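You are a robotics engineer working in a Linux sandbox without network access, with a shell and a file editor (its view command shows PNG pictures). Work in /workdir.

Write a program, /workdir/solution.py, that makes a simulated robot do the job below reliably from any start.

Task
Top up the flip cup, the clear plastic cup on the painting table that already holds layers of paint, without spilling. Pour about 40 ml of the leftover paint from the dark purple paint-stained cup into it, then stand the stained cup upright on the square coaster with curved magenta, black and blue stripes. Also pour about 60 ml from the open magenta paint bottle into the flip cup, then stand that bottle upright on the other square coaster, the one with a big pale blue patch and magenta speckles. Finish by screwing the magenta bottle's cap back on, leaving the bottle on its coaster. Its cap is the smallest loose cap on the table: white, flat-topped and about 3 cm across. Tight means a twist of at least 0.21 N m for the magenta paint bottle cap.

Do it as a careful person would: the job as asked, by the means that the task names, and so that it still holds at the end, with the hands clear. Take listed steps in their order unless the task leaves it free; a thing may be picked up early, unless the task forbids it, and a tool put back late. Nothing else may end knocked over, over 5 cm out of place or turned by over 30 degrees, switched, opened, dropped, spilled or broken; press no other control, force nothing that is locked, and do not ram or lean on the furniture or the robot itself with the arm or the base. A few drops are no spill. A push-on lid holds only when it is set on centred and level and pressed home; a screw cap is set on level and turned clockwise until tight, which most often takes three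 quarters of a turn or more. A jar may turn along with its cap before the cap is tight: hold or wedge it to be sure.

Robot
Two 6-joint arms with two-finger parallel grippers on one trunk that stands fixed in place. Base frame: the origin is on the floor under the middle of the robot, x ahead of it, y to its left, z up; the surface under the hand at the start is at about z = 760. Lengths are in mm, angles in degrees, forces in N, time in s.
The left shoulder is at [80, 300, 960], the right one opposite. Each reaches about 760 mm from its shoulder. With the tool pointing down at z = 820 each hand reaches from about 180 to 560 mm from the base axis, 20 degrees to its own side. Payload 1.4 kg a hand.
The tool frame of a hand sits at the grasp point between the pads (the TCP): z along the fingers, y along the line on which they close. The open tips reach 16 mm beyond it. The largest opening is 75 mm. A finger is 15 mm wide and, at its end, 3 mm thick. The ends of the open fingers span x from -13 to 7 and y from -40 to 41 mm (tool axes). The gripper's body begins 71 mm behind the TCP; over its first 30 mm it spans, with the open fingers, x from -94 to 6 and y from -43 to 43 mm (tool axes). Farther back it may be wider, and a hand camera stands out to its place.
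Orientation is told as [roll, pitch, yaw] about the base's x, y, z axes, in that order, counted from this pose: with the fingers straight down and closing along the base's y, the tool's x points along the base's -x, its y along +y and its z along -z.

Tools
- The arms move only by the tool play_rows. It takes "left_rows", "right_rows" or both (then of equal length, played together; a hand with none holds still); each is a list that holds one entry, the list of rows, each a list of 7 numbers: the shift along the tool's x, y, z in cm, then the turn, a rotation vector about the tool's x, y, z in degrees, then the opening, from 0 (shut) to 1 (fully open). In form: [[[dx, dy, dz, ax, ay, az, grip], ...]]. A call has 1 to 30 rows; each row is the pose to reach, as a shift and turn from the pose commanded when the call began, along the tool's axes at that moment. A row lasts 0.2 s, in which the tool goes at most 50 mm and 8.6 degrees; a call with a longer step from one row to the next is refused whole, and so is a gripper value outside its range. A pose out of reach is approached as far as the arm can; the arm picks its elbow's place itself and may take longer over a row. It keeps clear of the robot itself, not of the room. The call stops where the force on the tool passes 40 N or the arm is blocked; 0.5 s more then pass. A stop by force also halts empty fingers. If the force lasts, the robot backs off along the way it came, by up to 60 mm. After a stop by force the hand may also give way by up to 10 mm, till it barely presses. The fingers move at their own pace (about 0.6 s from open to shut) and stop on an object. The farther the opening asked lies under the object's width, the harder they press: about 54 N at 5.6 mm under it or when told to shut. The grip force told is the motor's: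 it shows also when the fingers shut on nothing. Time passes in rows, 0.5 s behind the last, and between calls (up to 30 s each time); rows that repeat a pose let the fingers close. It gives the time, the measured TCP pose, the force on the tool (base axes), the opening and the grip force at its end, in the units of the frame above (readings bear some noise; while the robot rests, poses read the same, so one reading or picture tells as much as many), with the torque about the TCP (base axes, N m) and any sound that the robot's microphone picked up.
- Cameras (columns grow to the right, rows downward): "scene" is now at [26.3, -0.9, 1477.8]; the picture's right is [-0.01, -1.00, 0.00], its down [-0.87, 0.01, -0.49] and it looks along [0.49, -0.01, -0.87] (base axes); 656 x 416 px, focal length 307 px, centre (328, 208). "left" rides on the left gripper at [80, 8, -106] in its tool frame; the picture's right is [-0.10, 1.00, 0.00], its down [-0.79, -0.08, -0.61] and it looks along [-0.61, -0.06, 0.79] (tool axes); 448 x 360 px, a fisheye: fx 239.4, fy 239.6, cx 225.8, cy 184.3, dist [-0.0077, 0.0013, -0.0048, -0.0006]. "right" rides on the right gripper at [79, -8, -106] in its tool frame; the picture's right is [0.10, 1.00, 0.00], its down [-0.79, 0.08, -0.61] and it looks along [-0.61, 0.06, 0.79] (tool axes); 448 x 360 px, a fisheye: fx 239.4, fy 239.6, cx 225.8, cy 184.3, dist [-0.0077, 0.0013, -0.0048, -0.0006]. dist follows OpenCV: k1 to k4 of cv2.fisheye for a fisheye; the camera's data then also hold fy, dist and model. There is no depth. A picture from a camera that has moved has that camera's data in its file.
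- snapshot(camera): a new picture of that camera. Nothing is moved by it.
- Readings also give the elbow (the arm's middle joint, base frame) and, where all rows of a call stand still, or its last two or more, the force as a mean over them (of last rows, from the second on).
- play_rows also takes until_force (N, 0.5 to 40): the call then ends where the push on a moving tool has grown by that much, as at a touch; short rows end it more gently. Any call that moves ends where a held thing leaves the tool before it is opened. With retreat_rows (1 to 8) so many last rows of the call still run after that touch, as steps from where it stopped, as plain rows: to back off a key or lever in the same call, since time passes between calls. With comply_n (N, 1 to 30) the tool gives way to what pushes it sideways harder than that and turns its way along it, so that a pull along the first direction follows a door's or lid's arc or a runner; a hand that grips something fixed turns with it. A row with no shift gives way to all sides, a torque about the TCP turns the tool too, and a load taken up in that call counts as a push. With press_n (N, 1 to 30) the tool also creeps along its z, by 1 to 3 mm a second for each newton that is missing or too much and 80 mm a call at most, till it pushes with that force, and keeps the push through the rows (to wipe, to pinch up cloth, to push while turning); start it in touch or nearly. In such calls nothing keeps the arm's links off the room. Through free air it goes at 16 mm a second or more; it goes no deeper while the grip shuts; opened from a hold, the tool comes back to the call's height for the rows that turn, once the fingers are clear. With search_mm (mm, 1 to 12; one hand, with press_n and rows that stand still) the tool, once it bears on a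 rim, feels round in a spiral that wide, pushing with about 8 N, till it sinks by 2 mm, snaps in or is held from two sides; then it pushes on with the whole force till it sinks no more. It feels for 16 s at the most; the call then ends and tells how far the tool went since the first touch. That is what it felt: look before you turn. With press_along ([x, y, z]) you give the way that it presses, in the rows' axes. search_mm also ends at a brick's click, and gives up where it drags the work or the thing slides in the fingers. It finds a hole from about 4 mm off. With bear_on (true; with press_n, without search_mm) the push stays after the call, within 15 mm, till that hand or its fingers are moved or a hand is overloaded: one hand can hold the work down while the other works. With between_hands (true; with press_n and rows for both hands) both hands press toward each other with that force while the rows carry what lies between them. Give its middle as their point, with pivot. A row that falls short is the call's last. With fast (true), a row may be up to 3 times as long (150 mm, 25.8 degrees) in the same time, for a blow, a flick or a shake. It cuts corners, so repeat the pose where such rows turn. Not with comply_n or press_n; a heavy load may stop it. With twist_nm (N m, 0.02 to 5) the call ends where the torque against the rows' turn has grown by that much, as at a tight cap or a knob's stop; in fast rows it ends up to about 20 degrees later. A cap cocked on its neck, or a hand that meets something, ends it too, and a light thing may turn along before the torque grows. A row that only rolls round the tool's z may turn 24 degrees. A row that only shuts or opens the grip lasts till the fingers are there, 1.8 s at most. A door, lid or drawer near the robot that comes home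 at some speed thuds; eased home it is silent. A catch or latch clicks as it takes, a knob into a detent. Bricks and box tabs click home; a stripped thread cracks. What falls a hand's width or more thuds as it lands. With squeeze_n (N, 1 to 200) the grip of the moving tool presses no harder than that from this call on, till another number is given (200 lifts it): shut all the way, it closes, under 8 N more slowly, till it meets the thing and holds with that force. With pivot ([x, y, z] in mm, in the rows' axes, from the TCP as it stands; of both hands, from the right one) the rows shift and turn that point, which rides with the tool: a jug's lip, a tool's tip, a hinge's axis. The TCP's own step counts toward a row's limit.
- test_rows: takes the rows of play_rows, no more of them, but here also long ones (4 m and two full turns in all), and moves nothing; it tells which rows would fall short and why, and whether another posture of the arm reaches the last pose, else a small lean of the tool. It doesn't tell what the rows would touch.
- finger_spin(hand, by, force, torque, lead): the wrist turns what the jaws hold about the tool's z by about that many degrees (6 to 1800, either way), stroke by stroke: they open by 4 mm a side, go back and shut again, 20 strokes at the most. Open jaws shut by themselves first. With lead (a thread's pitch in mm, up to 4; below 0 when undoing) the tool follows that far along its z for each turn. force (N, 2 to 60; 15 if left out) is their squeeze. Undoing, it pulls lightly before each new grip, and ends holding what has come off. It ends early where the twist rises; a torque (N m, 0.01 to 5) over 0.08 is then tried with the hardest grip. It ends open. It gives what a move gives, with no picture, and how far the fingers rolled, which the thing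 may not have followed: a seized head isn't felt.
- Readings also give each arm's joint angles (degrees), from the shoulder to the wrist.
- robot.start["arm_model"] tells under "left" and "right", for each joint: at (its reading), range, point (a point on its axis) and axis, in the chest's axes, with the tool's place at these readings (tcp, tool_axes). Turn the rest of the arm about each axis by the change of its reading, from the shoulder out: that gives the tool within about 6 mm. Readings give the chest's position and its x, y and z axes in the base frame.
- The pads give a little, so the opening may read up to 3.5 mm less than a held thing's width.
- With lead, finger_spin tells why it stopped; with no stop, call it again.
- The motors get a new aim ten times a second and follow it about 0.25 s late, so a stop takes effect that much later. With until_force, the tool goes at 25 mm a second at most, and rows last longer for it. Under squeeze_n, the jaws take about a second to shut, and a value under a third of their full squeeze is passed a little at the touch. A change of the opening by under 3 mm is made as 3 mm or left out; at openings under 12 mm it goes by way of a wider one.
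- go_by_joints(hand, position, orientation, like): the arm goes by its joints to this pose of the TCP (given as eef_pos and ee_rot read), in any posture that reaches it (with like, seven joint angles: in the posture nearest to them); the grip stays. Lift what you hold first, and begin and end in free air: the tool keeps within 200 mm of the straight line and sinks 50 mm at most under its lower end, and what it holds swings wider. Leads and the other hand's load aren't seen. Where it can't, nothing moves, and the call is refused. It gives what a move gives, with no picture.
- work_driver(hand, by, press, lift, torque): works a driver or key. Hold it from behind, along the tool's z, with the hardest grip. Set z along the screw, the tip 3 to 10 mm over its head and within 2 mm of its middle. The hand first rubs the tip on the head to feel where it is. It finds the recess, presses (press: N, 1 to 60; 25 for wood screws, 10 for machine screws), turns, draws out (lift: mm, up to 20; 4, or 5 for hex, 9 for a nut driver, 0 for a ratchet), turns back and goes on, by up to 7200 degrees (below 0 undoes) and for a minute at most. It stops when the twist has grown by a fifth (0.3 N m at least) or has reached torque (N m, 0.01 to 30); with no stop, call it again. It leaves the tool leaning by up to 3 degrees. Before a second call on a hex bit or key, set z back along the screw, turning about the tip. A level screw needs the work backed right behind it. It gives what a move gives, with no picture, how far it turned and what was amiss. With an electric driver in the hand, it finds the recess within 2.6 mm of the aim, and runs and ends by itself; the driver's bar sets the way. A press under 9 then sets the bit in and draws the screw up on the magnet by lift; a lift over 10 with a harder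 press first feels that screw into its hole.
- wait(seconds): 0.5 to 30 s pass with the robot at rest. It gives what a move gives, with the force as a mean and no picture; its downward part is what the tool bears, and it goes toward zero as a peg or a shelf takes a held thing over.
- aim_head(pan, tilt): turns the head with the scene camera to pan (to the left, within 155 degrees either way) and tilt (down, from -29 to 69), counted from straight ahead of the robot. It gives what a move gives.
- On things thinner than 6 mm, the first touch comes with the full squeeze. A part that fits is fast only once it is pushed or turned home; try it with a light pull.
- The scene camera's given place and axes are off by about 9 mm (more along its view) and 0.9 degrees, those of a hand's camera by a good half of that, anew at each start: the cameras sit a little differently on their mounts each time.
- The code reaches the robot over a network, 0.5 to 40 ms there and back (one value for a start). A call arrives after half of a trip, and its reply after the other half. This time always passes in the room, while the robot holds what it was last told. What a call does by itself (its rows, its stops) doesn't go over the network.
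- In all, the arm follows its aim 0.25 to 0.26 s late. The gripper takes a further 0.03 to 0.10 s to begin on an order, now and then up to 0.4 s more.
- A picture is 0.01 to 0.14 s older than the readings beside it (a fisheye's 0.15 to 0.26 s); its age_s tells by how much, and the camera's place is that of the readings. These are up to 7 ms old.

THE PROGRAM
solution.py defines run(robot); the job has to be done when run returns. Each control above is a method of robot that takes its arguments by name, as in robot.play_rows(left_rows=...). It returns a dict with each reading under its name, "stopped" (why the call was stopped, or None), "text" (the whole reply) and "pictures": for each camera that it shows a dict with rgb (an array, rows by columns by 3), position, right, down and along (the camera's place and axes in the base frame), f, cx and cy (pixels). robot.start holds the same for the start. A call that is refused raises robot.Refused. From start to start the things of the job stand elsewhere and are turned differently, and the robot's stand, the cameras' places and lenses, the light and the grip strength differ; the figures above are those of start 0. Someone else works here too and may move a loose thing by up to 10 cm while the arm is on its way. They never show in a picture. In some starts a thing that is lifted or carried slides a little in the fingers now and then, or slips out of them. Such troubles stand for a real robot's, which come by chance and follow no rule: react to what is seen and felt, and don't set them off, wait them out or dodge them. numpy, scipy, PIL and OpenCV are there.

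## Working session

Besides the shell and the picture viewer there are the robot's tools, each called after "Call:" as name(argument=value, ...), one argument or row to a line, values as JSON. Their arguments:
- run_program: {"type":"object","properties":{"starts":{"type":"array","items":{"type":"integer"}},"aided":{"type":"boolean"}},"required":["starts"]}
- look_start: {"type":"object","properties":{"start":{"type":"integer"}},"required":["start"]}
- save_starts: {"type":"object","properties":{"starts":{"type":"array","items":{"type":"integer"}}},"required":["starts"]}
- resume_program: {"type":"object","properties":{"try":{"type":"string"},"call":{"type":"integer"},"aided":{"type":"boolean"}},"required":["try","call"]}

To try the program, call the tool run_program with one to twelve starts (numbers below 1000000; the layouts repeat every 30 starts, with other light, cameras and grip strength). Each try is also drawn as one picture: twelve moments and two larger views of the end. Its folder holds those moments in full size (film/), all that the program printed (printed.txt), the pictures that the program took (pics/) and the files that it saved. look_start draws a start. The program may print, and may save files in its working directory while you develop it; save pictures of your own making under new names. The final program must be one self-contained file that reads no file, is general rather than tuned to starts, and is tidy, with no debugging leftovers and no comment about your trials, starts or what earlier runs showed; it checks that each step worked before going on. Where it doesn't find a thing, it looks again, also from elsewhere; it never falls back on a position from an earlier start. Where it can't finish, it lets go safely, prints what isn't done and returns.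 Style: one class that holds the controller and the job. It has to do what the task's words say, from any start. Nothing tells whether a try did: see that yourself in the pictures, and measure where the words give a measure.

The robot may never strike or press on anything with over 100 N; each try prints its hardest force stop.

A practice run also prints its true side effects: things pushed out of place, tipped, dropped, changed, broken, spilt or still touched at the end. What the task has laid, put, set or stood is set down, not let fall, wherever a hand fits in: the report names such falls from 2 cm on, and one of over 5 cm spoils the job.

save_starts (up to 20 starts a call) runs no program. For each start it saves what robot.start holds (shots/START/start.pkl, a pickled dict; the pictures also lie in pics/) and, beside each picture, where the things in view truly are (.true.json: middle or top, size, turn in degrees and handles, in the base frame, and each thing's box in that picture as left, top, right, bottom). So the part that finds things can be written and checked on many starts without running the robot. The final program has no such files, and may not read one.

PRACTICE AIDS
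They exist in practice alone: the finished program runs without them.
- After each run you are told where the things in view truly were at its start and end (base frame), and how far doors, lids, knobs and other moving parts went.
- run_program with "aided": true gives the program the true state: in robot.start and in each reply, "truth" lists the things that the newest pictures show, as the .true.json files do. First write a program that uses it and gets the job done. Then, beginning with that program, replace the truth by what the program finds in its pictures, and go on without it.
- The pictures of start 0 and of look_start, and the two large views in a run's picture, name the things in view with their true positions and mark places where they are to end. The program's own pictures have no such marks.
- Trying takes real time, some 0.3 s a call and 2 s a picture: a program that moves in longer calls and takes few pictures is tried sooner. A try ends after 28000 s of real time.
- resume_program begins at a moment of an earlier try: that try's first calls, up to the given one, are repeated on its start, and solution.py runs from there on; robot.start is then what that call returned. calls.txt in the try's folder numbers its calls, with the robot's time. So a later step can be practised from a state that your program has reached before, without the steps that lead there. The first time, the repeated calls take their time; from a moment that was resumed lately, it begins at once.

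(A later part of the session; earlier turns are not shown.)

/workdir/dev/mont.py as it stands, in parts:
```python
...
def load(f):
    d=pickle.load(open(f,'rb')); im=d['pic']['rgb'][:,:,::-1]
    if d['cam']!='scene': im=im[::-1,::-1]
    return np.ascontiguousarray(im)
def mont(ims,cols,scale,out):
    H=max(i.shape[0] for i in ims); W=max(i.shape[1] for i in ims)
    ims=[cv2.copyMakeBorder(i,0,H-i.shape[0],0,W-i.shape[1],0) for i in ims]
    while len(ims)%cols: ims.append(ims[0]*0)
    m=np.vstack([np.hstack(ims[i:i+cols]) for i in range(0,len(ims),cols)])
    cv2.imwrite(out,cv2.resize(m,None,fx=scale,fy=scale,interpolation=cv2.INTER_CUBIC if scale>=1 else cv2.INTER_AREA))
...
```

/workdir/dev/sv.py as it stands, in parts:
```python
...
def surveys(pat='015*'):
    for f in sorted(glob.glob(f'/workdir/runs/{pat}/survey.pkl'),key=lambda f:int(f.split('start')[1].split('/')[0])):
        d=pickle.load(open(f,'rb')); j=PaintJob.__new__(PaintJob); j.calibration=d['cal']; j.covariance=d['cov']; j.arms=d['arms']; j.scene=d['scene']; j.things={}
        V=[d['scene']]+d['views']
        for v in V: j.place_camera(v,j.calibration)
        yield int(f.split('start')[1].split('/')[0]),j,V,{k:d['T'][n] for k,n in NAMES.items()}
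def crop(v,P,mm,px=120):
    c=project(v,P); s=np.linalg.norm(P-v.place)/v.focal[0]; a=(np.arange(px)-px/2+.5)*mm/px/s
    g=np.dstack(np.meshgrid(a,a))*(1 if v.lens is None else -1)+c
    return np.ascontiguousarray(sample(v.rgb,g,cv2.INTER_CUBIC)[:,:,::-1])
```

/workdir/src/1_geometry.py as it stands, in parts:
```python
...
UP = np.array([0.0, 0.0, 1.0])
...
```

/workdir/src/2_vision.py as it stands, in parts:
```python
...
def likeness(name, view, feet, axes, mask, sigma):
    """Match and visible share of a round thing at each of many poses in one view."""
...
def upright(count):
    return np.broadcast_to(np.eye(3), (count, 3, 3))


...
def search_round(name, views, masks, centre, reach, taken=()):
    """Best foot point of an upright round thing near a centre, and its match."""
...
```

```bash
cd /workdir && cat src/4_job.py; cat src/dbg.py
```

```text
    # ---- Finding things ----

    def held_pose(self, side):
        """Foot point and axes of what a hand holds."""
        (place, axes), held = self.pose(side), self.arms[side].held
        return place + axes @ held.foot, axes @ held.axes

    def mask_for(self, name, view):
        """Where in a view neither the robot nor another thing hides a thing."""
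        mask = view.open.copy()
        bodies = {other: (foot, np.eye(3)) for other, foot in self.things.items()}
        bodies.update({arm.held.name: self.held_pose(side)
                       for side, arm in self.arms.items() if arm.held})
        reach = np.linalg.norm(bodies[name][0] - view.place) if name in bodies else np.inf
        for other, (foot, axes) in bodies.items():
            behind = np.linalg.norm(foot - view.place) > reach + 20 and name not in PATTERNS
            if other != name and SHAPES[other][-1, 0] > 30 and not behind:
                hide(mask, view, foot + (skin(SHAPES[other]) * 1.04) @ axes.T)
        return mask

    def search(self, name, views, centre, reach):
        masks = [self.mask_for(name, view) for view in views]
        if name in PATTERNS:
            return search_coaster(name, views, masks, centre, reach)
        taken = [(foot, SHAPES[name][0, 1] + SHAPES[other][0, 1])
                 for other, foot in self.things.items() if other != name and other not in PATTERNS]
        return search_round(name, views, masks, centre, reach, taken)

    def find(self, name, views):
        """Measure a thing's place anew, also if it was moved; tell whether it was seen."""
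        known = self.things[name]
        foot, match = self.search(name, views, known, 15)
        if match < GOOD_MATCH[name] + 0.1:
            elsewhere, better = self.search(name, views, known, 135)
            if better > match + 0.07:
                foot, match = elsewhere, better
        if match >= GOOD_MATCH[name]:
            self.things[name] = foot
        return match >= GOOD_MATCH[name]

    def glance(self):
        """See in the scene camera whether anything has been moved."""
        view = self.look('scene')
        for name in [name for name in self.things if name != 'cap']:
            known = self.things[name]
            _, match = self.search(name, [view], known, 10)
            if match < GOOD_MATCH[name]:
                foot, better = self.search(name, [view], known, 135)
                if better > max(GOOD_MATCH[name], match) + 0.07:
                    self.things[name] = foot

    def viewpoints(self, side, name, height, ranges, elevations, busy=()):
        """Poses from which a hand sees a thing past the other arm's poses, best first."""
        other = OTHER[side]
        path = [self.joints_for(other, pose) for pose in busy] or [self.joints(other)]
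        arm = np.vstack([self.spheres(other, q) for q in path])
        screen = np.vstack([self.spheres(other, q, with_load=False) for q in path])
        target = self.things[name] + height * UP
        shift = self.mount(side, self.calibration)[0]
        choices = []
        for azimuth, reach, elevation, off, roll in itertools.product(
                range(-120, 121, 15), ranges, elevations, (12, 26), (0, -90, 90, 180)):
            axes = attitude(azimuth, elevation, roll)
            camera = target - reach * axes[:, 2]
            sight = np.linspace(target, camera, 20)[4:] + np.multiply.outer([-18, 0, 18], axes[:, 1])[:, None]
            axes = axes @ turn([0, off, 0])
            pose = camera - axes @ shift, axes
            merit = self.merit(side, [pose], 45, other=arm)
            if merit < 0.3:
                continue
            sight = sight.reshape(-1, 3)
            free = min([(np.linalg.norm(sight[:, None] - screen[:, :3], axis=-1) - screen[:, 3]).min()]
                       + [distance_to(SHAPES[thing], sight - foot).min()
                          for thing, foot in self.things.items() if thing != name])
            if name == 'flip cup':
                free = min(free, (np.linalg.norm(sight[:, None] - arm[:, :3], axis=-1) - arm[:, 3]).min())
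            choices.append((merit + min(free, 15) / 25 - reach / 500 - abs(roll) / 900, azimuth, pose))
        choices.sort(key=lambda choice: -choice[0])
        distinct = []
        for _, azimuth, pose in choices:
            if all(abs(azimuth - earlier) > 25 for earlier, _ in distinct):
                distinct.append((azimuth, pose))
        return [pose for _, pose in distinct]

    def watch(self, side, name, height=10, ranges=(280, 350), elevations=(40, 55), busy=()):
        """Bring a free hand's camera to where it sees a thing; return that view."""
        views = []
        for pose in self.viewpoints(side, name, height, ranges, elevations, busy)[:4]:
            if self.route(side, pose) is not None:
                self.travel(side, pose)
                views.append(self.look(side))
                if self.find(name, views[-1:]):
                    return views[-1]
        foot, match = self.search(name, views + [self.look('scene')], *WORKSPACE)
        if match < 0.85 * GOOD_MATCH[name] or not views:
            raise RuntimeError(f'the {name} cannot be found')
        self.things[name] = foot
        return views[-1]

    def survey(self):
        """Calibrate, and find all things of the job."""
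        views = self.calibrate()
        for name in ('cup', 'bottle', 'flip cup', 'striped coaster', 'pale coaster', 'cap'):
            some = [self.scene] + views[1::2]
            self.things[name], match = self.search(name, some, *WORKSPACE)
            if match < GOOD_MATCH[name]:
                self.watch('left' if self.things[name][1] > 0 else 'right', name)
        for name, foot in self.things.items():
            hide(self.scene.cloth, self.scene, foot + skin(SHAPES[name]) * [0.9, 0.9, 1])

    # ---- Taking and setting down ----

    @staticmethod
    def way_in(grasp, foot, azimuth):
        axes = attitude(azimuth, grasp.pitch, grasp.roll)
        return [(foot - back * heading(azimuth) + up * UP, axes) for back, up in grasp.way]

    def reach_for(self, side, name, grasp, azimuth):
        """Go in on a thing, looking on the way, and grip it; back out if that fails."""
        planned = self.things[name]
        self.arms[side].grip = grasp.opening
        self.travel(side, self.way_in(grasp, planned, azimuth)[0])
        for stage in range(len(grasp.way)):
            pose = self.way_in(grasp, self.things[name], azimuth)[stage]
            if self.glide(side, pose, 0.35):
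                break
            self.settle(side, pose)
            if stage == 0 or (name == 'cap' and stage == 1):
                seen = self.find(name, [self.look(side)])
                if not seen or np.linalg.norm(self.things[name] - planned) > 14:
                    break
        else:
            self.set_grip(side, 0.0, squeeze_n=grasp.squeeze)
            if grasp.widths[0] < self.width(side) < grasp.widths[1]:
                return True
            self.set_grip(side, grasp.opening)
        for pose in self.way_in(grasp, planned, azimuth)[:stage][::-1]:
            self.glide(side, pose)
        return False

    def take(self, side, name):
        """Grip a thing that stands on the table and lift it."""
        grasp = GRASPS[name]
        for _ in range(4):
            self.glance()
            self.watch(side, name)
            foot = self.things[name]
            middle = np.mean(grasp.azimuths)
            merit, azimuth = max(
                (self.merit(side, self.way_in(grasp, foot, azimuth), ignore=[name],
                            width=75 * grasp.opening) - abs(azimuth - middle) / 1000, azimuth)
                for azimuth in grasp.azimuths)
            if merit < -8:
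                raise RuntimeError(f'the {name} is out of reach')
            if not self.reach_for(side, name, grasp, azimuth):
                continue
            place, axes = self.pose(side)
            foot = axes.T @ (self.things.pop(name) - place) * [1, 0, 1]
            self.arms[side].held = SimpleNamespace(
                name=name, foot=foot, axes=axes.T @ turn([0, 0, azimuth]), skin=skin(SHAPES[name]))
            self.glide(side, (place + 70 * UP, axes))
            self.settle(side, (place + 70 * UP, axes), 4)
            return
        raise RuntimeError(f'the {name} could not be gripped')

    def tool_pose(self, side, foot, axes):
        """The tool's pose that gives the held thing this foot point and these axes."""
        held = self.arms[side].held
        tool = axes @ held.axes.T
        return foot - tool @ held.foot, tool

    def set_down(self, side, foot, azimuth):
        """Lower the held thing till it stands, let go and draw back."""
        arm, facing = self.arms[side], turn([0, 0, azimuth])
        name = arm.held.name
        near = self.tool_pose(side, foot + 14 * UP, facing)
        self.glide(side, near)
        self.settle(side, near, 2)
        for _ in range(9):
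            height = self.held_pose(side)[0][2]
            goal = np.r_[foot[:2], height - 5]
            self.glide(side, self.tool_pose(side, goal, facing), 0.15)
            if self.held_pose(side)[0][2] > height - 2 and height < foot[2] + 8:
                break
        self.send(side, [pose for step in straight(arm.aim, self.read_pose(side))
                         for pose in (step, step)])
        arm.lag = np.zeros(6)
        self.things[name] = np.r_[self.held_pose(side)[0][:2], foot[2]]
        self.set_grip(side, 1.0)
        arm.held = None
        self.draw_back(side, azimuth)

    def draw_back(self, side, azimuth):
        place, axes = self.pose(side)
        self.glide(side, (place - 70 * heading(azimuth) + 8 * UP, axes), 0.35)

    def stand_on(self, side, coaster):
        """Stand the held thing on a coaster, watched by the other hand."""
        watcher, name = OTHER[side], self.arms[side].held.name

        def poses(azimuth):
            top = self.things[coaster] + COASTER_SHAPE[-1, 0] * UP
            place, axes = self.tool_pose(side, top, turn([0, 0, azimuth]))
            return [(place + 45 * UP, axes), (place, axes),
                    (place - 70 * heading(azimuth) + 8 * UP, axes)]

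        self.glance()
        for _ in range(4):
            azimuths = GRASPS[name].azimuths
            azimuth = max(azimuths, key=lambda azimuth: self.merit(
                side, poses(azimuth), ignore=[coaster], other=(), width=75)
                - abs(azimuth - np.mean(azimuths)) / 1000)
            self.watch(watcher, coaster, busy=poses(azimuth) + [self.pose(side)])
            planned = self.things[coaster]
            self.travel(side, poses(azimuth)[0])
            self.find(coaster, [self.look(watcher), self.look('scene')])
            if np.linalg.norm(self.things[coaster] - planned) < 15:
                break
        self.set_down(side, self.things[coaster] + COASTER_SHAPE[-1, 0] * UP, azimuth)
        if not (self.find(name, [self.look(watcher), self.look('scene')])
                and np.linalg.norm((self.things[name] - self.things[coaster])[:2]) < 22):
            raise RuntimeError(f'the {name} is not seen standing on the {coaster}')

    # ---- Pouring ----

    def pour_pose(self, side, azimuth, toward, tilt):
        """The tool's pose that tilts the held thing with its lip over the flip cup, just clear."""
        held, flip = self.arms[side].held, self.things['flip cup']
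        height, radius = SHAPES[held.name][-1]
        lean = turn(np.cross(UP, heading(toward)) * tilt)
        axes = lean @ turn([0, 0, azimuth])
        foot = flip - 6 * heading(toward) - lean @ (radius * heading(toward) + height * UP)
        place, tool = self.tool_pose(side, foot, axes)
        hand = arm_spheres(side, np.zeros((4, 3)), place, tool, self.width(side))[:HAND_SPHERES]
        body = np.vstack([hand, np.c_[foot + held.skin @ axes.T, np.zeros(len(held.skin))]])
        aside = np.hypot(*(body[:, :2] - flip[:2]).T) - CUP_SHAPE[-1, 1] - body[:, 3]
        below = body[:, 3] + POUR_GAP - np.maximum(aside - 8, 0) * 1.2 - (body[:, 2] - flip[2])
        return place + (CUP_SHAPE[-1, 0] + below.max()) * UP, tool

    def plan_pour(self, side):
        """Azimuth of the fingers and direction of the pour with the most room."""
        choices = []
        for azimuth, aside in itertools.product(range(-150, 101, 10), (45, 60, 75, 90)):
            for toward in (azimuth - aside, azimuth + aside):
                poses = [self.pour_pose(side, azimuth, toward, tilt) for tilt in POUR_TILTS]
                merit = self.merit(side, poses, ignore=['flip cup'], other=())
                fall = self.lip_height(side, poses[2], toward)
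                choices.append((merit - fall / 300, merit, azimuth, toward))
        _, merit, azimuth, toward = max(choices)
        if merit < 0:
            raise RuntimeError('the flip cup is out of reach')
        return azimuth, toward

    def lip_height(self, side, pose, toward):
        held = self.arms[side].held
        top = pose[0] + pose[1] @ (held.foot + held.axes[:, 2] * SHAPES[held.name][-1, 0])
        return top[2] - TABLE - CUP_SHAPE[-1, 0]

    def pour(self, side, amount):
        """Pour an amount into the flip cup while the other hand watches the level."""
        watcher = OTHER[side]
        self.glance()
        for _ in range(4):
            planned = self.things['flip cup']
            azimuth, toward = self.plan_pour(side)
            poses = [self.pour_pose(side, azimuth, toward, tilt) for tilt in POUR_TILTS]
            self.watch(watcher, 'flip cup', 70, (280, 320, 370), (48, 56), poses + [self.pose(side)])
            if np.linalg.norm(self.things['flip cup'] - planned) > 15:
                continue
            self.travel(side, self.pour_pose(side, azimuth, toward, POUR_TILTS[0]))
            view = self.look(watcher)
            if self.find('flip cup', [view]) and np.linalg.norm(self.things['flip cup'] - planned) < 15:
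                break
        else:
            raise RuntimeError('the flip cup cannot be kept in view')
        wall = far_wall(view, self.things['flip cup'])
        level = start = paint_level(view, wall, 50, 100)[0]
        tilt, history = POUR_TILTS[0], [(self.reading['time_s'], 0.0)]
        self.settle(side, self.pour_pose(side, azimuth, toward, tilt), 3)
        for _ in range(150):
            view = self.snapshot(watcher)
            level = paint_level(view, wall, level - 2, level + 8)[0]
            poured = volume_below(level) - volume_below(start)
            history.append((self.reading['time_s'], poured))
            then, before = history[max(len(history) - 3, 0)]
            rate = max(poured - before, 0) / max(history[-1][0] - then, 0.5)
            self.note(view, tilt, level, poured, rate)
            if poured + 1.3 * rate + 1 > amount:
                break
            if rate > 2.0:
                self.call('wait', seconds=0.5)
            elif tilt >= POUR_TILTS[-1]:
                break
            else:
                tilt += 2.0 if poured < 3 else 1.0
                self.glide(side, self.pour_pose(side, azimuth, toward, tilt))
        path = [self.joints_for(side, self.pour_pose(side, azimuth, toward, angle))
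                for angle in np.linspace(tilt, POUR_TILTS[0], 12)]
        self.follow(side, path, 1.0)
        for _ in range(3):
            self.call('wait', seconds=1.5)
            view = self.snapshot(watcher)
            level = paint_level(view, wall, level - 2, level + 8)[0]
            poured = volume_below(level) - volume_below(start)
            self.note(view, 0, level, poured, 0)
        self.travel(watcher, self.home(watcher))
        return poured

    def note(self, *values):
        pass

    # ---- The job ----

    def run(self):
        self.survey()
        self.take('left', 'cup')
        self.pour('left', 40)
        self.stand_on('left', 'striped coaster')
        self.travel('left', self.home('left'))
        self.take('right', 'bottle')
        self.pour('right', 60)
        self.stand_on('right', 'pale coaster')
        self.travel('right', self.home('right'))
        self.travel('left', self.home('left'))


def run(robot):
    PaintJob(robot).run()

import pickle, traceback
NAMES={'cup':'paint stained cup','flip cup':'flip cup','striped coaster':'magenta and black coaster','bottle':'magenta paint bottle','pale coaster':'pale blue and magenta coaster','cap':'magenta paint bottle cap'}
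class Dbg(PaintJob):
    n=0; calls=0
    def log(self,*a): print(f"[{self.calls} {self.reading['time_s']:.0f}]",*a,file=self.f,flush=True)
    def call(self,tool,**a):
        r=super().call(tool,**a); self.calls+=1
        for t in r.get('truth') or []: self.T[t['name']]=t; self.fresh[t['name']]=self.calls
        extra=[l for l in r['text'].split('\n') if not l.startswith(('left_','right_','chest','head','time','left joints allow','right joints allow','taken')) and l.strip()]
        if extra or r['stopped']: self.log('>>',tool,r['stopped'],extra)
        return r
    def save(self,v,tag):
        d=dict(vars(v)); d['edges']={}; d['open']=np.packbits(v.open>.5) if hasattr(v,'open') else None; d.pop('cloth',0)
        v.n=self.n
        pickle.dump({'view':d,'T':dict(self.T),'things':dict(self.things),'held':{s:(a.held,self.pose(s),self.width(s)) for s,a in self.arms.items()},'t':self.reading['time_s']},open(f'v{self.n:03d}_{v.camera}_{tag}.pkl','wb')); self.n+=1
    def look(self,c):
        v=super().look(c); self.save(v,'look')
        if c!='scene' and self.things: self.log('look',v.n,c,v.registered,*getattr(v,'support',()))
        self.heldtruth()
        return v
    def heldtruth(self):
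        for s,a in self.arms.items():
            if a.held and self.fresh.get(NAMES[a.held.name])==self.calls:
                t=self.T[NAMES[a.held.name]]; f,A=self.held_pose(s); c=f+A[:,2]*t['size'][2]/2 if 0 else f+A[:,2]*{'cup':62,'bottle':85,'cap':8.5}[a.held.name]
                self.log('  held',a.held.name,'err',c-t['centre']-self.off,'tilt',round(np.degrees(np.arccos(min(A[2,2],1))),1),t['tilt'],'w',self.width(s))
    def err(self,name,foot):
        t=self.T.get(NAMES[name]); return (foot-t['centre']-self.off)[:2] if t else foot
    def search(self,name,views,centre,reach):
        foot,m=super().search(name,views,centre,reach)
        if reach!=10 or m<GOOD_MATCH[name]: self.log('search',name,[getattr(v,'n','?') for v in views],reach,self.err(name,foot),round(float(m),2))
        return foot,m
    def survey(self):
        super().survey()
        if self.T: self.off=np.r_[np.mean([self.err(k,f) for k,f in self.things.items()],0),0]
        self.log('off',self.off,self.calibration[:6])
        for s in SIGN: self.log(s,*[self.calibration[PART[s]][k] for k in(OFFSET,SHIFT,MOUNT)])
    def note(self,view,*a):
        self.save(view,'pour'); t=[self.T[NAMES[x.held.name]]['tilt'] for x in self.arms.values() if x.held and self.T]
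        self.log('  pour',view.n,np.array(a),t)
    def travel(self,side,goal,*a,**k):
        if self.things: self.log('travel',side,goal[0],self.joints_for(side,goal).round())
        return super().travel(side,goal,*a,**k)
def _wrap(name):
    def f(self,*a,**k):
        self.log('==',name,*[x for x in a if isinstance(x,(str,int,float))])
        if name in CHECK:
            pickle.dump({k:v for k,v in vars(self).items() if k not in('robot','f')},open(f'state{self.calls:03d}_{name}.pkl','wb'))
        t=time.process_time(); r=getattr(PaintJob,name)(self,*a,**k)
        if r is not None and not isinstance(r,SimpleNamespace): self.log('  ->',name,r,f'{time.process_time()-t:.0f}s')
        return r
    setattr(Dbg,name,f)
CHECK=()
for _n in('take','pour','stand_on','set_down','reach_for','plan_pour','close_bottle','seat_cap','screw'):
    if hasattr(PaintJob,_n): _wrap(_n)
def run(robot):
    np.set_printoptions(precision=1,suppress=True,linewidth=170)
    j=Dbg(robot); j.T={}; j.fresh={}; j.off=np.zeros(3); j.f=open('log.txt','w')
    try: j.run()
    except Exception: j.log(traceback.format_exc()); print(traceback.format_exc()[-400:])
```

```bash
cd /workdir && ls dev runs view && cat dev/sv.py dev/lay.py dev/m2.py dev/c2.py dev/mont.py; cat runs/016_start1/log.txt | cut -c1-220; ls runs/016_start1
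```

```text
dev:
_k.py
ba.pkl
base.py
c2.py
crop.py
e1.py
e2.py
e3.py
e4.py
e5.py
e6.py
e7.py
e8.py
e9.py
kin.py
lay.py
m2.py
mk.sh
mont.py
ov.py
sv.py
t1.py
t10.py
t11.py
t12.py
t13.py
t14.py
t15.py
t16.py
t17.py
t18.py
t19.py
t2.py
t20.py
t21.py
t3.py
t4.py
t5.py
t5h.py
t6.py
t7.py
t8.py
t9.py
vis.py

runs:
002_start0
003_start0
004_start0
005_start0
006_start0
007_start0
008_start0
009_start0
010_start0
011_start0
012_start1
012_start2
012_start3
012_start4
013_start4
013_start5
014_start4
015_start0
015_start1
015_start13
015_start14
015_start15
015_start16
015_start18
015_start2
015_start6
015_start7
015_start8
015_start9
016_start1

view:
a.png
b.png
ov0.png
ov1.png
ov2.png
ov3.png
import sys,pickle,glob,importlib.util,numpy as np,cv2,time
from mont import mont
np.set_printoptions(precision=1,suppress=True,linewidth=170)
src=''.join(open(f).read() for f in sorted(glob.glob('/workdir/src/[0-9]_*.py')))
exec(compile(src,'all','exec'))
NAMES={'cup':'paint stained cup','flip cup':'flip cup','striped coaster':'magenta and black coaster','bottle':'magenta paint bottle','pale coaster':'pale blue and magenta coaster','cap':'magenta paint bottle cap'}
def surveys(pat='015*'):
    for f in sorted(glob.glob(f'/workdir/runs/{pat}/survey.pkl'),key=lambda f:int(f.split('start')[1].split('/')[0])):
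        d=pickle.load(open(f,'rb')); j=PaintJob.__new__(PaintJob); j.calibration=d['cal']; j.covariance=d['cov']; j.arms=d['arms']; j.scene=d['scene']; j.things={}
        V=[d['scene']]+d['views']
        for v in V: j.place_camera(v,j.calibration)
        yield int(f.split('start')[1].split('/')[0]),j,V,{k:d['T'][n] for k,n in NAMES.items()}
def crop(v,P,mm,px=120):
    c=project(v,P); s=np.linalg.norm(P-v.place)/v.focal[0]; a=(np.arange(px)-px/2+.5)*mm/px/s
    g=np.dstack(np.meshgrid(a,a))*(1 if v.lens is None else -1)+c
    return np.ascontiguousarray(sample(v.rgb,g,cv2.INTER_CUBIC)[:,:,::-1])
import json,os,numpy as np
names={'paint stained cup':'cup','flip cup':'flip','magenta and black coaster':'c1','magenta paint bottle':'bot','pale blue and magenta coaster':'c2','magenta paint bottle cap':'cap'}
def truth(s):
    T={}
    for c in ['scene','left','right']:
        for t in json.load(open(f'/workdir/shots/{s}/pics/000_{c}.true.json'))['things']:
            T.setdefault(names.get(t['name'],t['name']),t)
    return T
LAY=[{k:np.array(v['centre'][:2]) for k,v in truth(s).items()} for s in range(20)]
import sys
from mont import *
# m2.py out cols scale glob...
out,cols,scale=sys.argv[1],int(sys.argv[2]),float(sys.argv[3]); ims=[]
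for g in sys.argv[4:]:
    for f in sorted(glob.glob('/workdir/runs/'+g)):
        im=load(f) if f.endswith('pkl') else cv2.imread(f)
        cv2.putText(im,f[14:-4],(3,12),0,.4,(0,255,255)); ims.append(im)
mont(ims,cols,scale,f'/workdir/view/{out}.png')
import sys
from mont import *
# c2.py out cols scale w h  glob:x,y ...
out,cols,sc,w,h=sys.argv[1],int(sys.argv[2]),float(sys.argv[3]),int(sys.argv[4]),int(sys.argv[5]); ims=[]
for a in sys.argv[6:]:
    g,c=a.split(':'); x,y=map(int,c.split(','))
    for f in sorted(glob.glob('/workdir/runs/'+g)):
        im=load(f) if f.endswith('pkl') else cv2.imread(f)
        im=cv2.resize(cv2.getRectSubPix(im,(w,h),(x-.5,y-.5)),None,fx=sc,fy=sc,interpolation=cv2.INTER_CUBIC)
        cv2.putText(im,f[14:-4],(3,12),0,.4,(0,0,255)); ims.append(im)
mont(ims,cols,1,f'/workdir/view/{out}.png')
import sys,pickle,cv2,numpy as np,glob
def load(f):
    d=pickle.load(open(f,'rb')); im=d['pic']['rgb'][:,:,::-1]
    if d['cam']!='scene': im=im[::-1,::-1]
    return np.ascontiguousarray(im)
def mont(ims,cols,scale,out):
    H=max(i.shape[0] for i in ims); W=max(i.shape[1] for i in ims)
    ims=[cv2.copyMakeBorder(i,0,H-i.shape[0],0,W-i.shape[1],0) for i in ims]
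    while len(ims)%cols: ims.append(ims[0]*0)
    m=np.vstack([np.hstack(ims[i:i+cols]) for i in range(0,len(ims),cols)])
    cv2.imwrite(out,cv2.resize(m,None,fx=scale,fy=scale,interpolation=cv2.INTER_CUBIC if scale>=1 else cv2.INTER_AREA))
if __name__=='__main__':
    run,cols,scale=sys.argv[1],int(sys.argv[2]),float(sys.argv[3])
    d=glob.glob(f'/workdir/runs/{run}*')[0]
    ims=[]
    for n in sys.argv[4:]:
        f=glob.glob(f'{d}/v{int(n):03d}_*.pkl')[0]; im=load(f)
        cv2.putText(im,f.split('/')[-1][:-4],(3,12),0,.4,(0,255,255)); ims.append(im)
    mont(ims,cols,scale,'/workdir/view/a.png')
[31 46] search cup [0, 2, 4, 6, 8] (290, 420) [-4.4  2.3] 0.83
[31 46] search bottle [0, 2, 4, 6, 8] (290, 420) [-2.8  0.8] 0.79
[31 46] search flip cup [0, 2, 4, 6, 8] (290, 420) [-4.1  2.5] 0.42
[31 46] search striped coaster [0, 2, 4, 6, 8] (290, 420) [-7.  2.] 0.95
[31 46] search pale coaster [0, 2, 4, 6, 8] (290, 420) [-6.  1.] 0.95
[31 46] search cap [0, 2, 4, 6, 8] (290, 420) [-4.5  2. ] 0.56
[31 46] off [-4.8  1.8  0. ] [ 1.   0.2  0.1  0.7 -0.1  0. ]
[31 46] left [ 0.3 -0.7 -0.   0.4  2.1  0.5] [-3.7 -2.7 -4.7] [ 7.3  1.7 -1.1 -0.  -0.2 -0.1]
[31 46] right [ 0.2 -0.8  0.2  0.8  1.   2.3] [-0.2  1.6 -3.7] [ 2.4 -4.1 -3.6 -0.1  0.4  0. ]
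[31 46] == take left cup
[33 62] travel left [472.7 197.8 934.5] [ 10.  31.  75.  64.  67. -63.]
[36 67] look 10 left True 44 53
[36 67] search cup [10] 15 [-0.5  1.5] 0.82
[36 67] == reach_for left cup -79
[36 67] travel left [478.3 232.  895. ] [-12.  38.  94.  50.  40.  88.]
[45 82] look 11 left True 76 106
[45 82] search cup [11] 15 [-0.1  0.7] 0.72
[53 94]   -> reach_for True 1s
[55 97] == pour left 40
[57 98]   held cup err [1.  0.9 0.9] tilt 0.8 1 w 64.4
[57 98] == plan_pour left
[57 98]   -> plan_pour (20, 80) 0s
[57 98] travel right [ 547.8 -203.4  972.4] [ -8.  41.  75.  54.  35. 100.]
[60 107] look 13 right True 118 142
[60 107]   held cup err [0.7 0.9 1. ] tilt 0.7 1 w 64.4
[60 107] search flip cup [13] 15 [2.  1.3] 0.28
[60 107] search flip cup [13] 135 [136.8 -16.9] 0.3
[62 108]   held cup err [0.7 0.9 1. ] tilt 0.7 1 w 64.4
[62 108] search flip cup [13, 14] (290, 420) [1.9 1.4] 0.37
[62 108] travel left [ 571.5 -100.9  908.1] [  43.   55.   57.   25.   97. -102.]
[62 108] Traceback (most recent call last):
  File "solution.py", line 1243, in run
    try: j.run()
         ~~~~~^^
  File "solution.py", line 1173, in run
    self.pour('left', 40)
    ~~~~~~~~~^^^^^^^^^^^^
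  File "solution.py", line 1233, in f
    t=time.process_time(); r=getattr(PaintJob,name)(self,*a,**k)
                             ~~~~~~~~~~~~~~~~~~~~~~^^^^^^^^^^^^^
  File "solution.py", line 1126, in pour
    self.travel(side, self.pour_pose(side, azimuth, toward, POUR_TILTS[0]))
    ~~~~~~~~~~~^^^^^^^^^^^^^^^^^^^^^^^^^^^^^^^^^^^^^^^^^^^^^^^^^^^^^^^^^^^^
  File "solution.py", line 1227, in travel
    return super().travel(side,goal,*a,**k)
           ~~~~~~~~~~~~~~^^^^^^^^^^^^^^^^^^
  File "solution.py", line 823, in travel
    raise RuntimeError(f'the {side} hand has no clear way')
RuntimeError: the left hand has no clear way

calls.txt
film
film.png
log.txt
pics
printed.txt
solution.py
v000_scene_look.pkl
v001_left_look.pkl
v002_left_look.pkl
v003_left_look.pkl
v004_left_look.pkl
v005_right_look.pkl
v006_right_look.pkl
v007_right_look.pkl
v008_right_look.pkl
v009_scene_look.pkl
v010_left_look.pkl
v011_left_look.pkl
v012_scene_look.pkl
v013_right_look.pkl
v014_scene_look.pkl
```

View /workdir/start0/pics/000_scene.png

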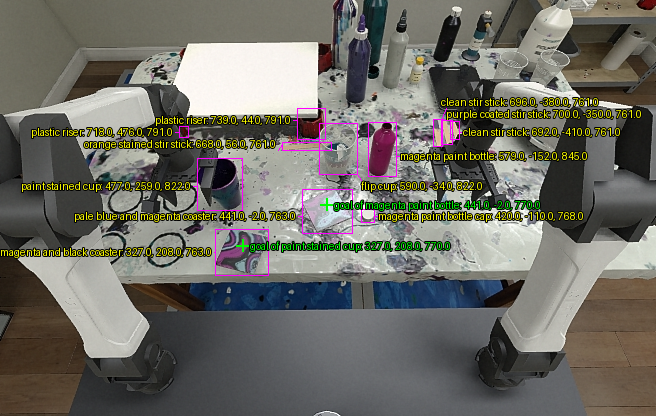

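```bash
cd /workdir/dev && python3 - <<'E'
s=open('mont.py').read()
s=s.replace("""    d=pickle.load(open(f,'rb')); im=d['pic']['rgb'][:,:,::-1]
    if d['cam']!='scene': im=im[::-1,::-1]""","""    d=pickle.load(open(f,'rb'))
    if 'view' in d: d={'pic':d['view'],'cam':d['view']['camera']}
    im=d['pic']['rgb'][:,:,::-1]
    if d['cam']!='scene': im=im[::-1,::-1]""")
open('mont.py','w').write(s)
E
cat >> sv.py <<'E'
def loadv(f):
    d=pickle.load(open(f,'rb')); v=SimpleNamespace(**d['view'])
    if v.open is not None: v.open=np.unpackbits(v.open)[:v.rgb.shape[0]*v.rgb.shape[1]].reshape(v.rgb.shape[:2]).astype(np.float32)
    return v,d
E
python3 m2.py a 2 1.3 '016_start1/v01[0-3]*'
```

```text
(no output)
```

View /workdir/view/a.png

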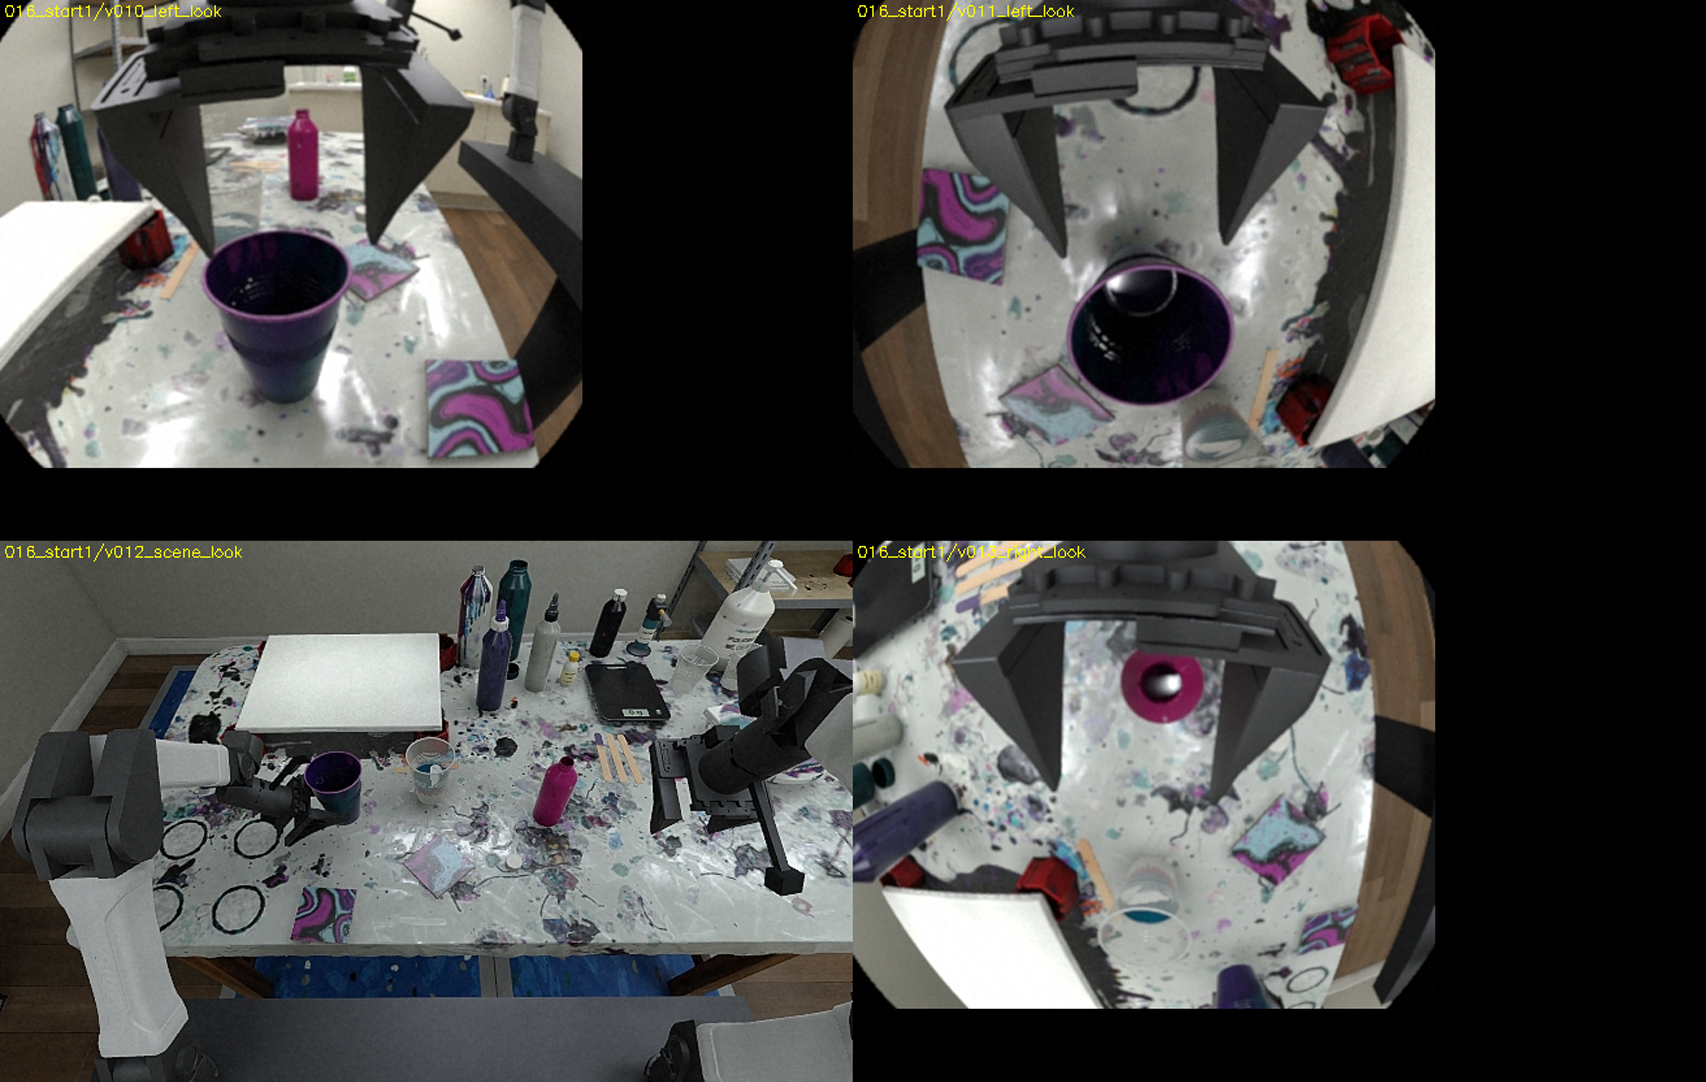

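```bash
cd /workdir/runs && for d in 015* 016*; do echo $d $(stat -c %y $d/solution.py | cut -c12-19) $(stat -c %y $d/film.png | cut -c12-19) $(ls -t $d/*.pkl | xargs stat -c %y | cut -c12-19 | sed -n '1p;$p'); done; ls -l --time-style=full-iso 016_start1/*.pkl | cut -c40-; tail -5 016_start1/calls.txt | cut -c1-200
```

```text
015_start0 06:22:31 00:00:00 06:23:42 06:23:42
015_start1 06:22:41 00:00:00 06:23:52 06:23:52
015_start13 06:23:35 00:00:00 06:24:47 06:24:47
015_start14 06:23:36 00:00:00 06:24:44 06:24:44
015_start15 06:24:28 00:00:00 06:25:32 06:25:32
015_start16 06:24:19 00:00:00 06:25:25 06:25:25
015_start18 06:24:20 00:00:00 06:25:25 06:25:25
015_start2 06:22:45 00:00:00 06:23:58 06:23:58
015_start6 06:23:26 00:00:00 06:24:34 06:24:34
015_start7 06:22:39 00:00:00 06:23:49 06:23:49
015_start8 06:24:11 00:00:00 06:25:14 06:25:14
015_start9 06:23:35 00:00:00 06:24:40 06:24:40
016_start1 06:41:09 00:00:00 06:44:13 06:41:23
-25 06:41:23.130421054 +0000 016_start1/v000_scene_look.pkl
-25 06:41:26.955036024 +0000 016_start1/v001_left_look.pkl
-25 06:41:33.457502529 +0000 016_start1/v002_left_look.pkl
-25 06:41:39.722086904 +0000 016_start1/v003_left_look.pkl
-25 06:41:48.402927490 +0000 016_start1/v004_left_look.pkl
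-25 06:41:56.885729709 +0000 016_start1/v005_right_look.pkl
-25 06:42:03.823202139 +0000 016_start1/v006_right_look.pkl
-25 06:42:10.092673478 +0000 016_start1/v007_right_look.pkl
-25 06:42:18.785257861 +0000 016_start1/v008_right_look.pkl
-25 06:42:54.246293316 +0000 016_start1/v009_scene_look.pkl
-25 06:43:03.392476332 +0000 016_start1/v010_left_look.pkl
-25 06:43:26.270028414 +0000 016_start1/v011_left_look.pkl
-25 06:43:51.692488714 +0000 016_start1/v012_scene_look.pkl
-25 06:44:09.778950666 +0000 016_start1/v013_right_look.pkl
-25 06:44:13.551987786 +0000 016_start1/v014_scene_look.pkl
58 105.6 s play_rows
59 106.6 s wait
60 106.6 s snapshot
61 108.4 s wait
62 108.4 s snapshot
```

```bash
cd /workdir/dev && cat > t22.py <<'E'
from sv import *
ims=[]
for s,j,V,T in surveys():
    t=np.array(T['flip cup']['centre'],float); t[2]=760
    f,m=search_round('flip cup',V,[v.open for v in V],t,15)
    row=[]
    for v in V:
        mm,sh=likeness('flip cup',v,f[None],upright(1),v.open,1.0)
        if sh[0]>.7:
            im=crop(v,f+70*UP,170,140); cv2.putText(im,f'{s} {mm[0]:.2f}',(2,10),0,.35,(0,0,255)); row.append(im)
    ims+=(row+[row[0]*0]*6)[:6]
mont(ims,12,1,'/workdir/view/a.png')
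E
python3 t22.py
```

```text
Traceback (most recent call last):
  File "/workdir/dev/t22.py", line 5, in <module>
    f,m=search_round('flip cup',V,[v.open for v in V],t,15)
        ~~~~~~~~~~~~^^^^^^^^^^^^^^^^^^^^^^^^^^^^^^^^^^^^^^^
  File "all", line 401, in search_round
  File "all", line 380, in joint_likeness
  File "all", line 347, in likeness
  File "all", line 280, in edge_field
AttributeError: 'types.SimpleNamespace' object has no attribute 'edges'
```

View /workdir/view/a.png

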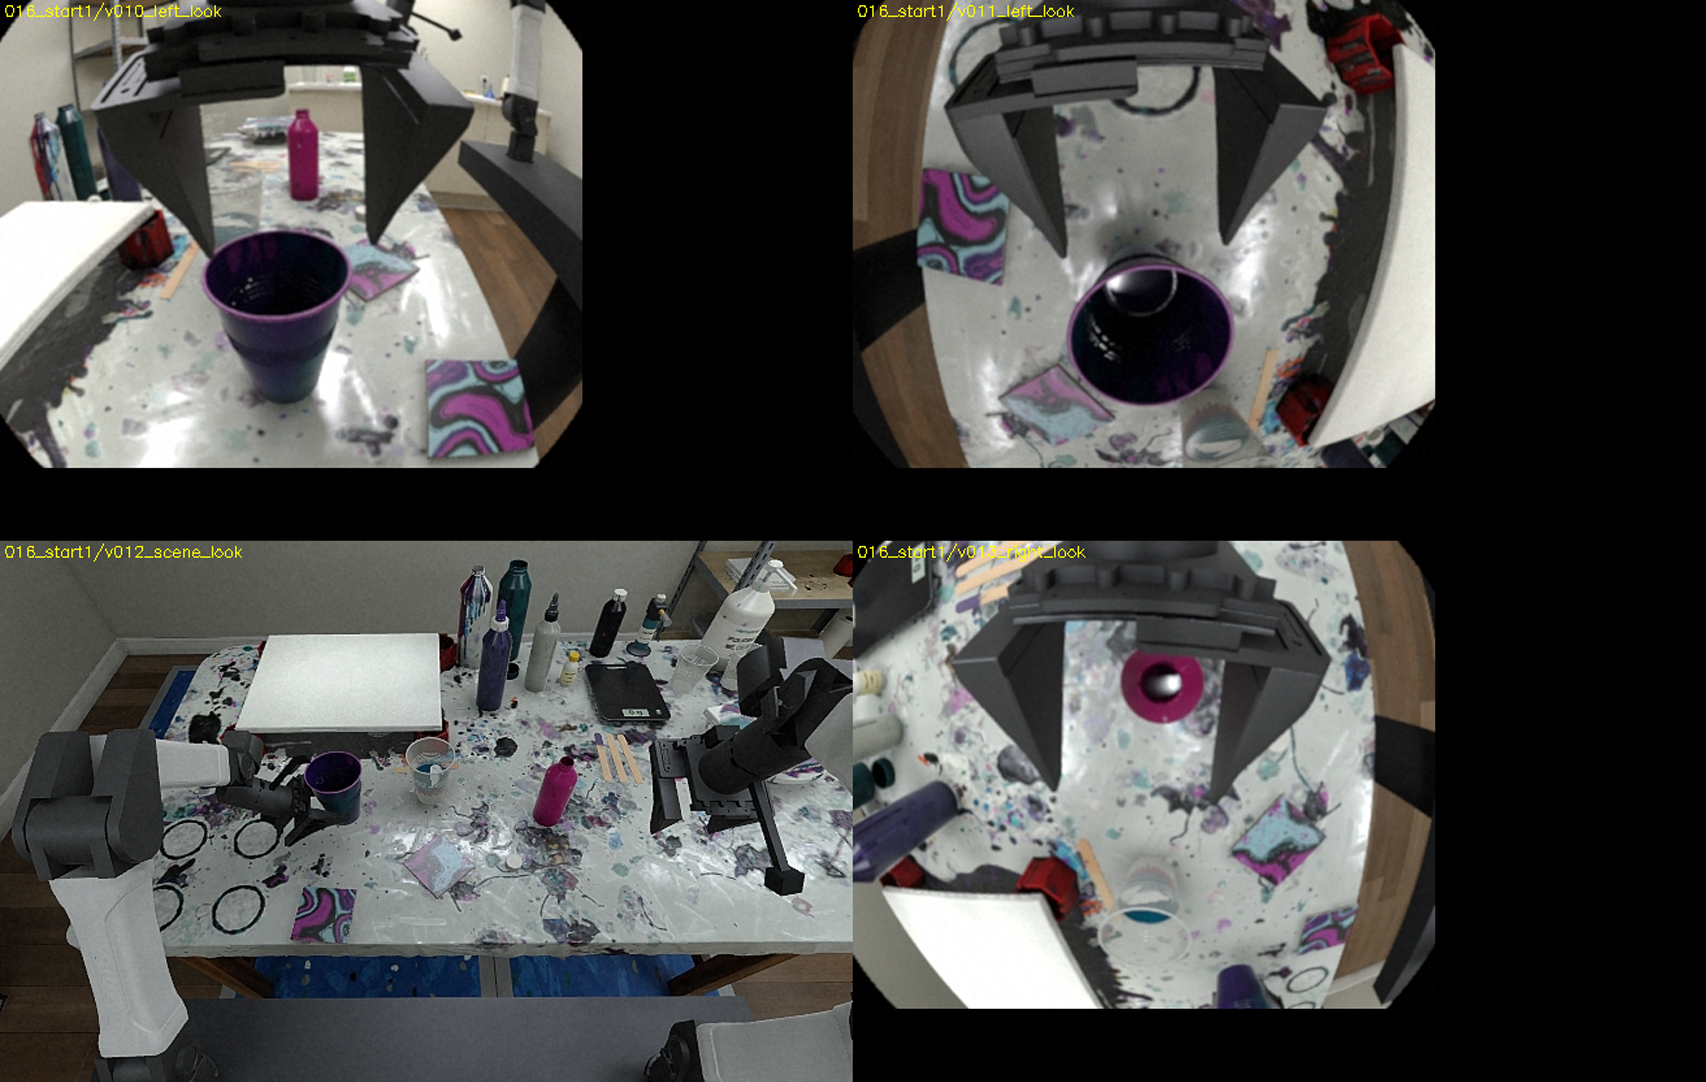

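```bash
cd /workdir/dev && sed -i 's/for v in V: j.place_camera(v,j.calibration)/for v in V: j.place_camera(v,j.calibration); v.edges={}/' sv.py && python3 t22.py && echo ok
```

```text
ok
```

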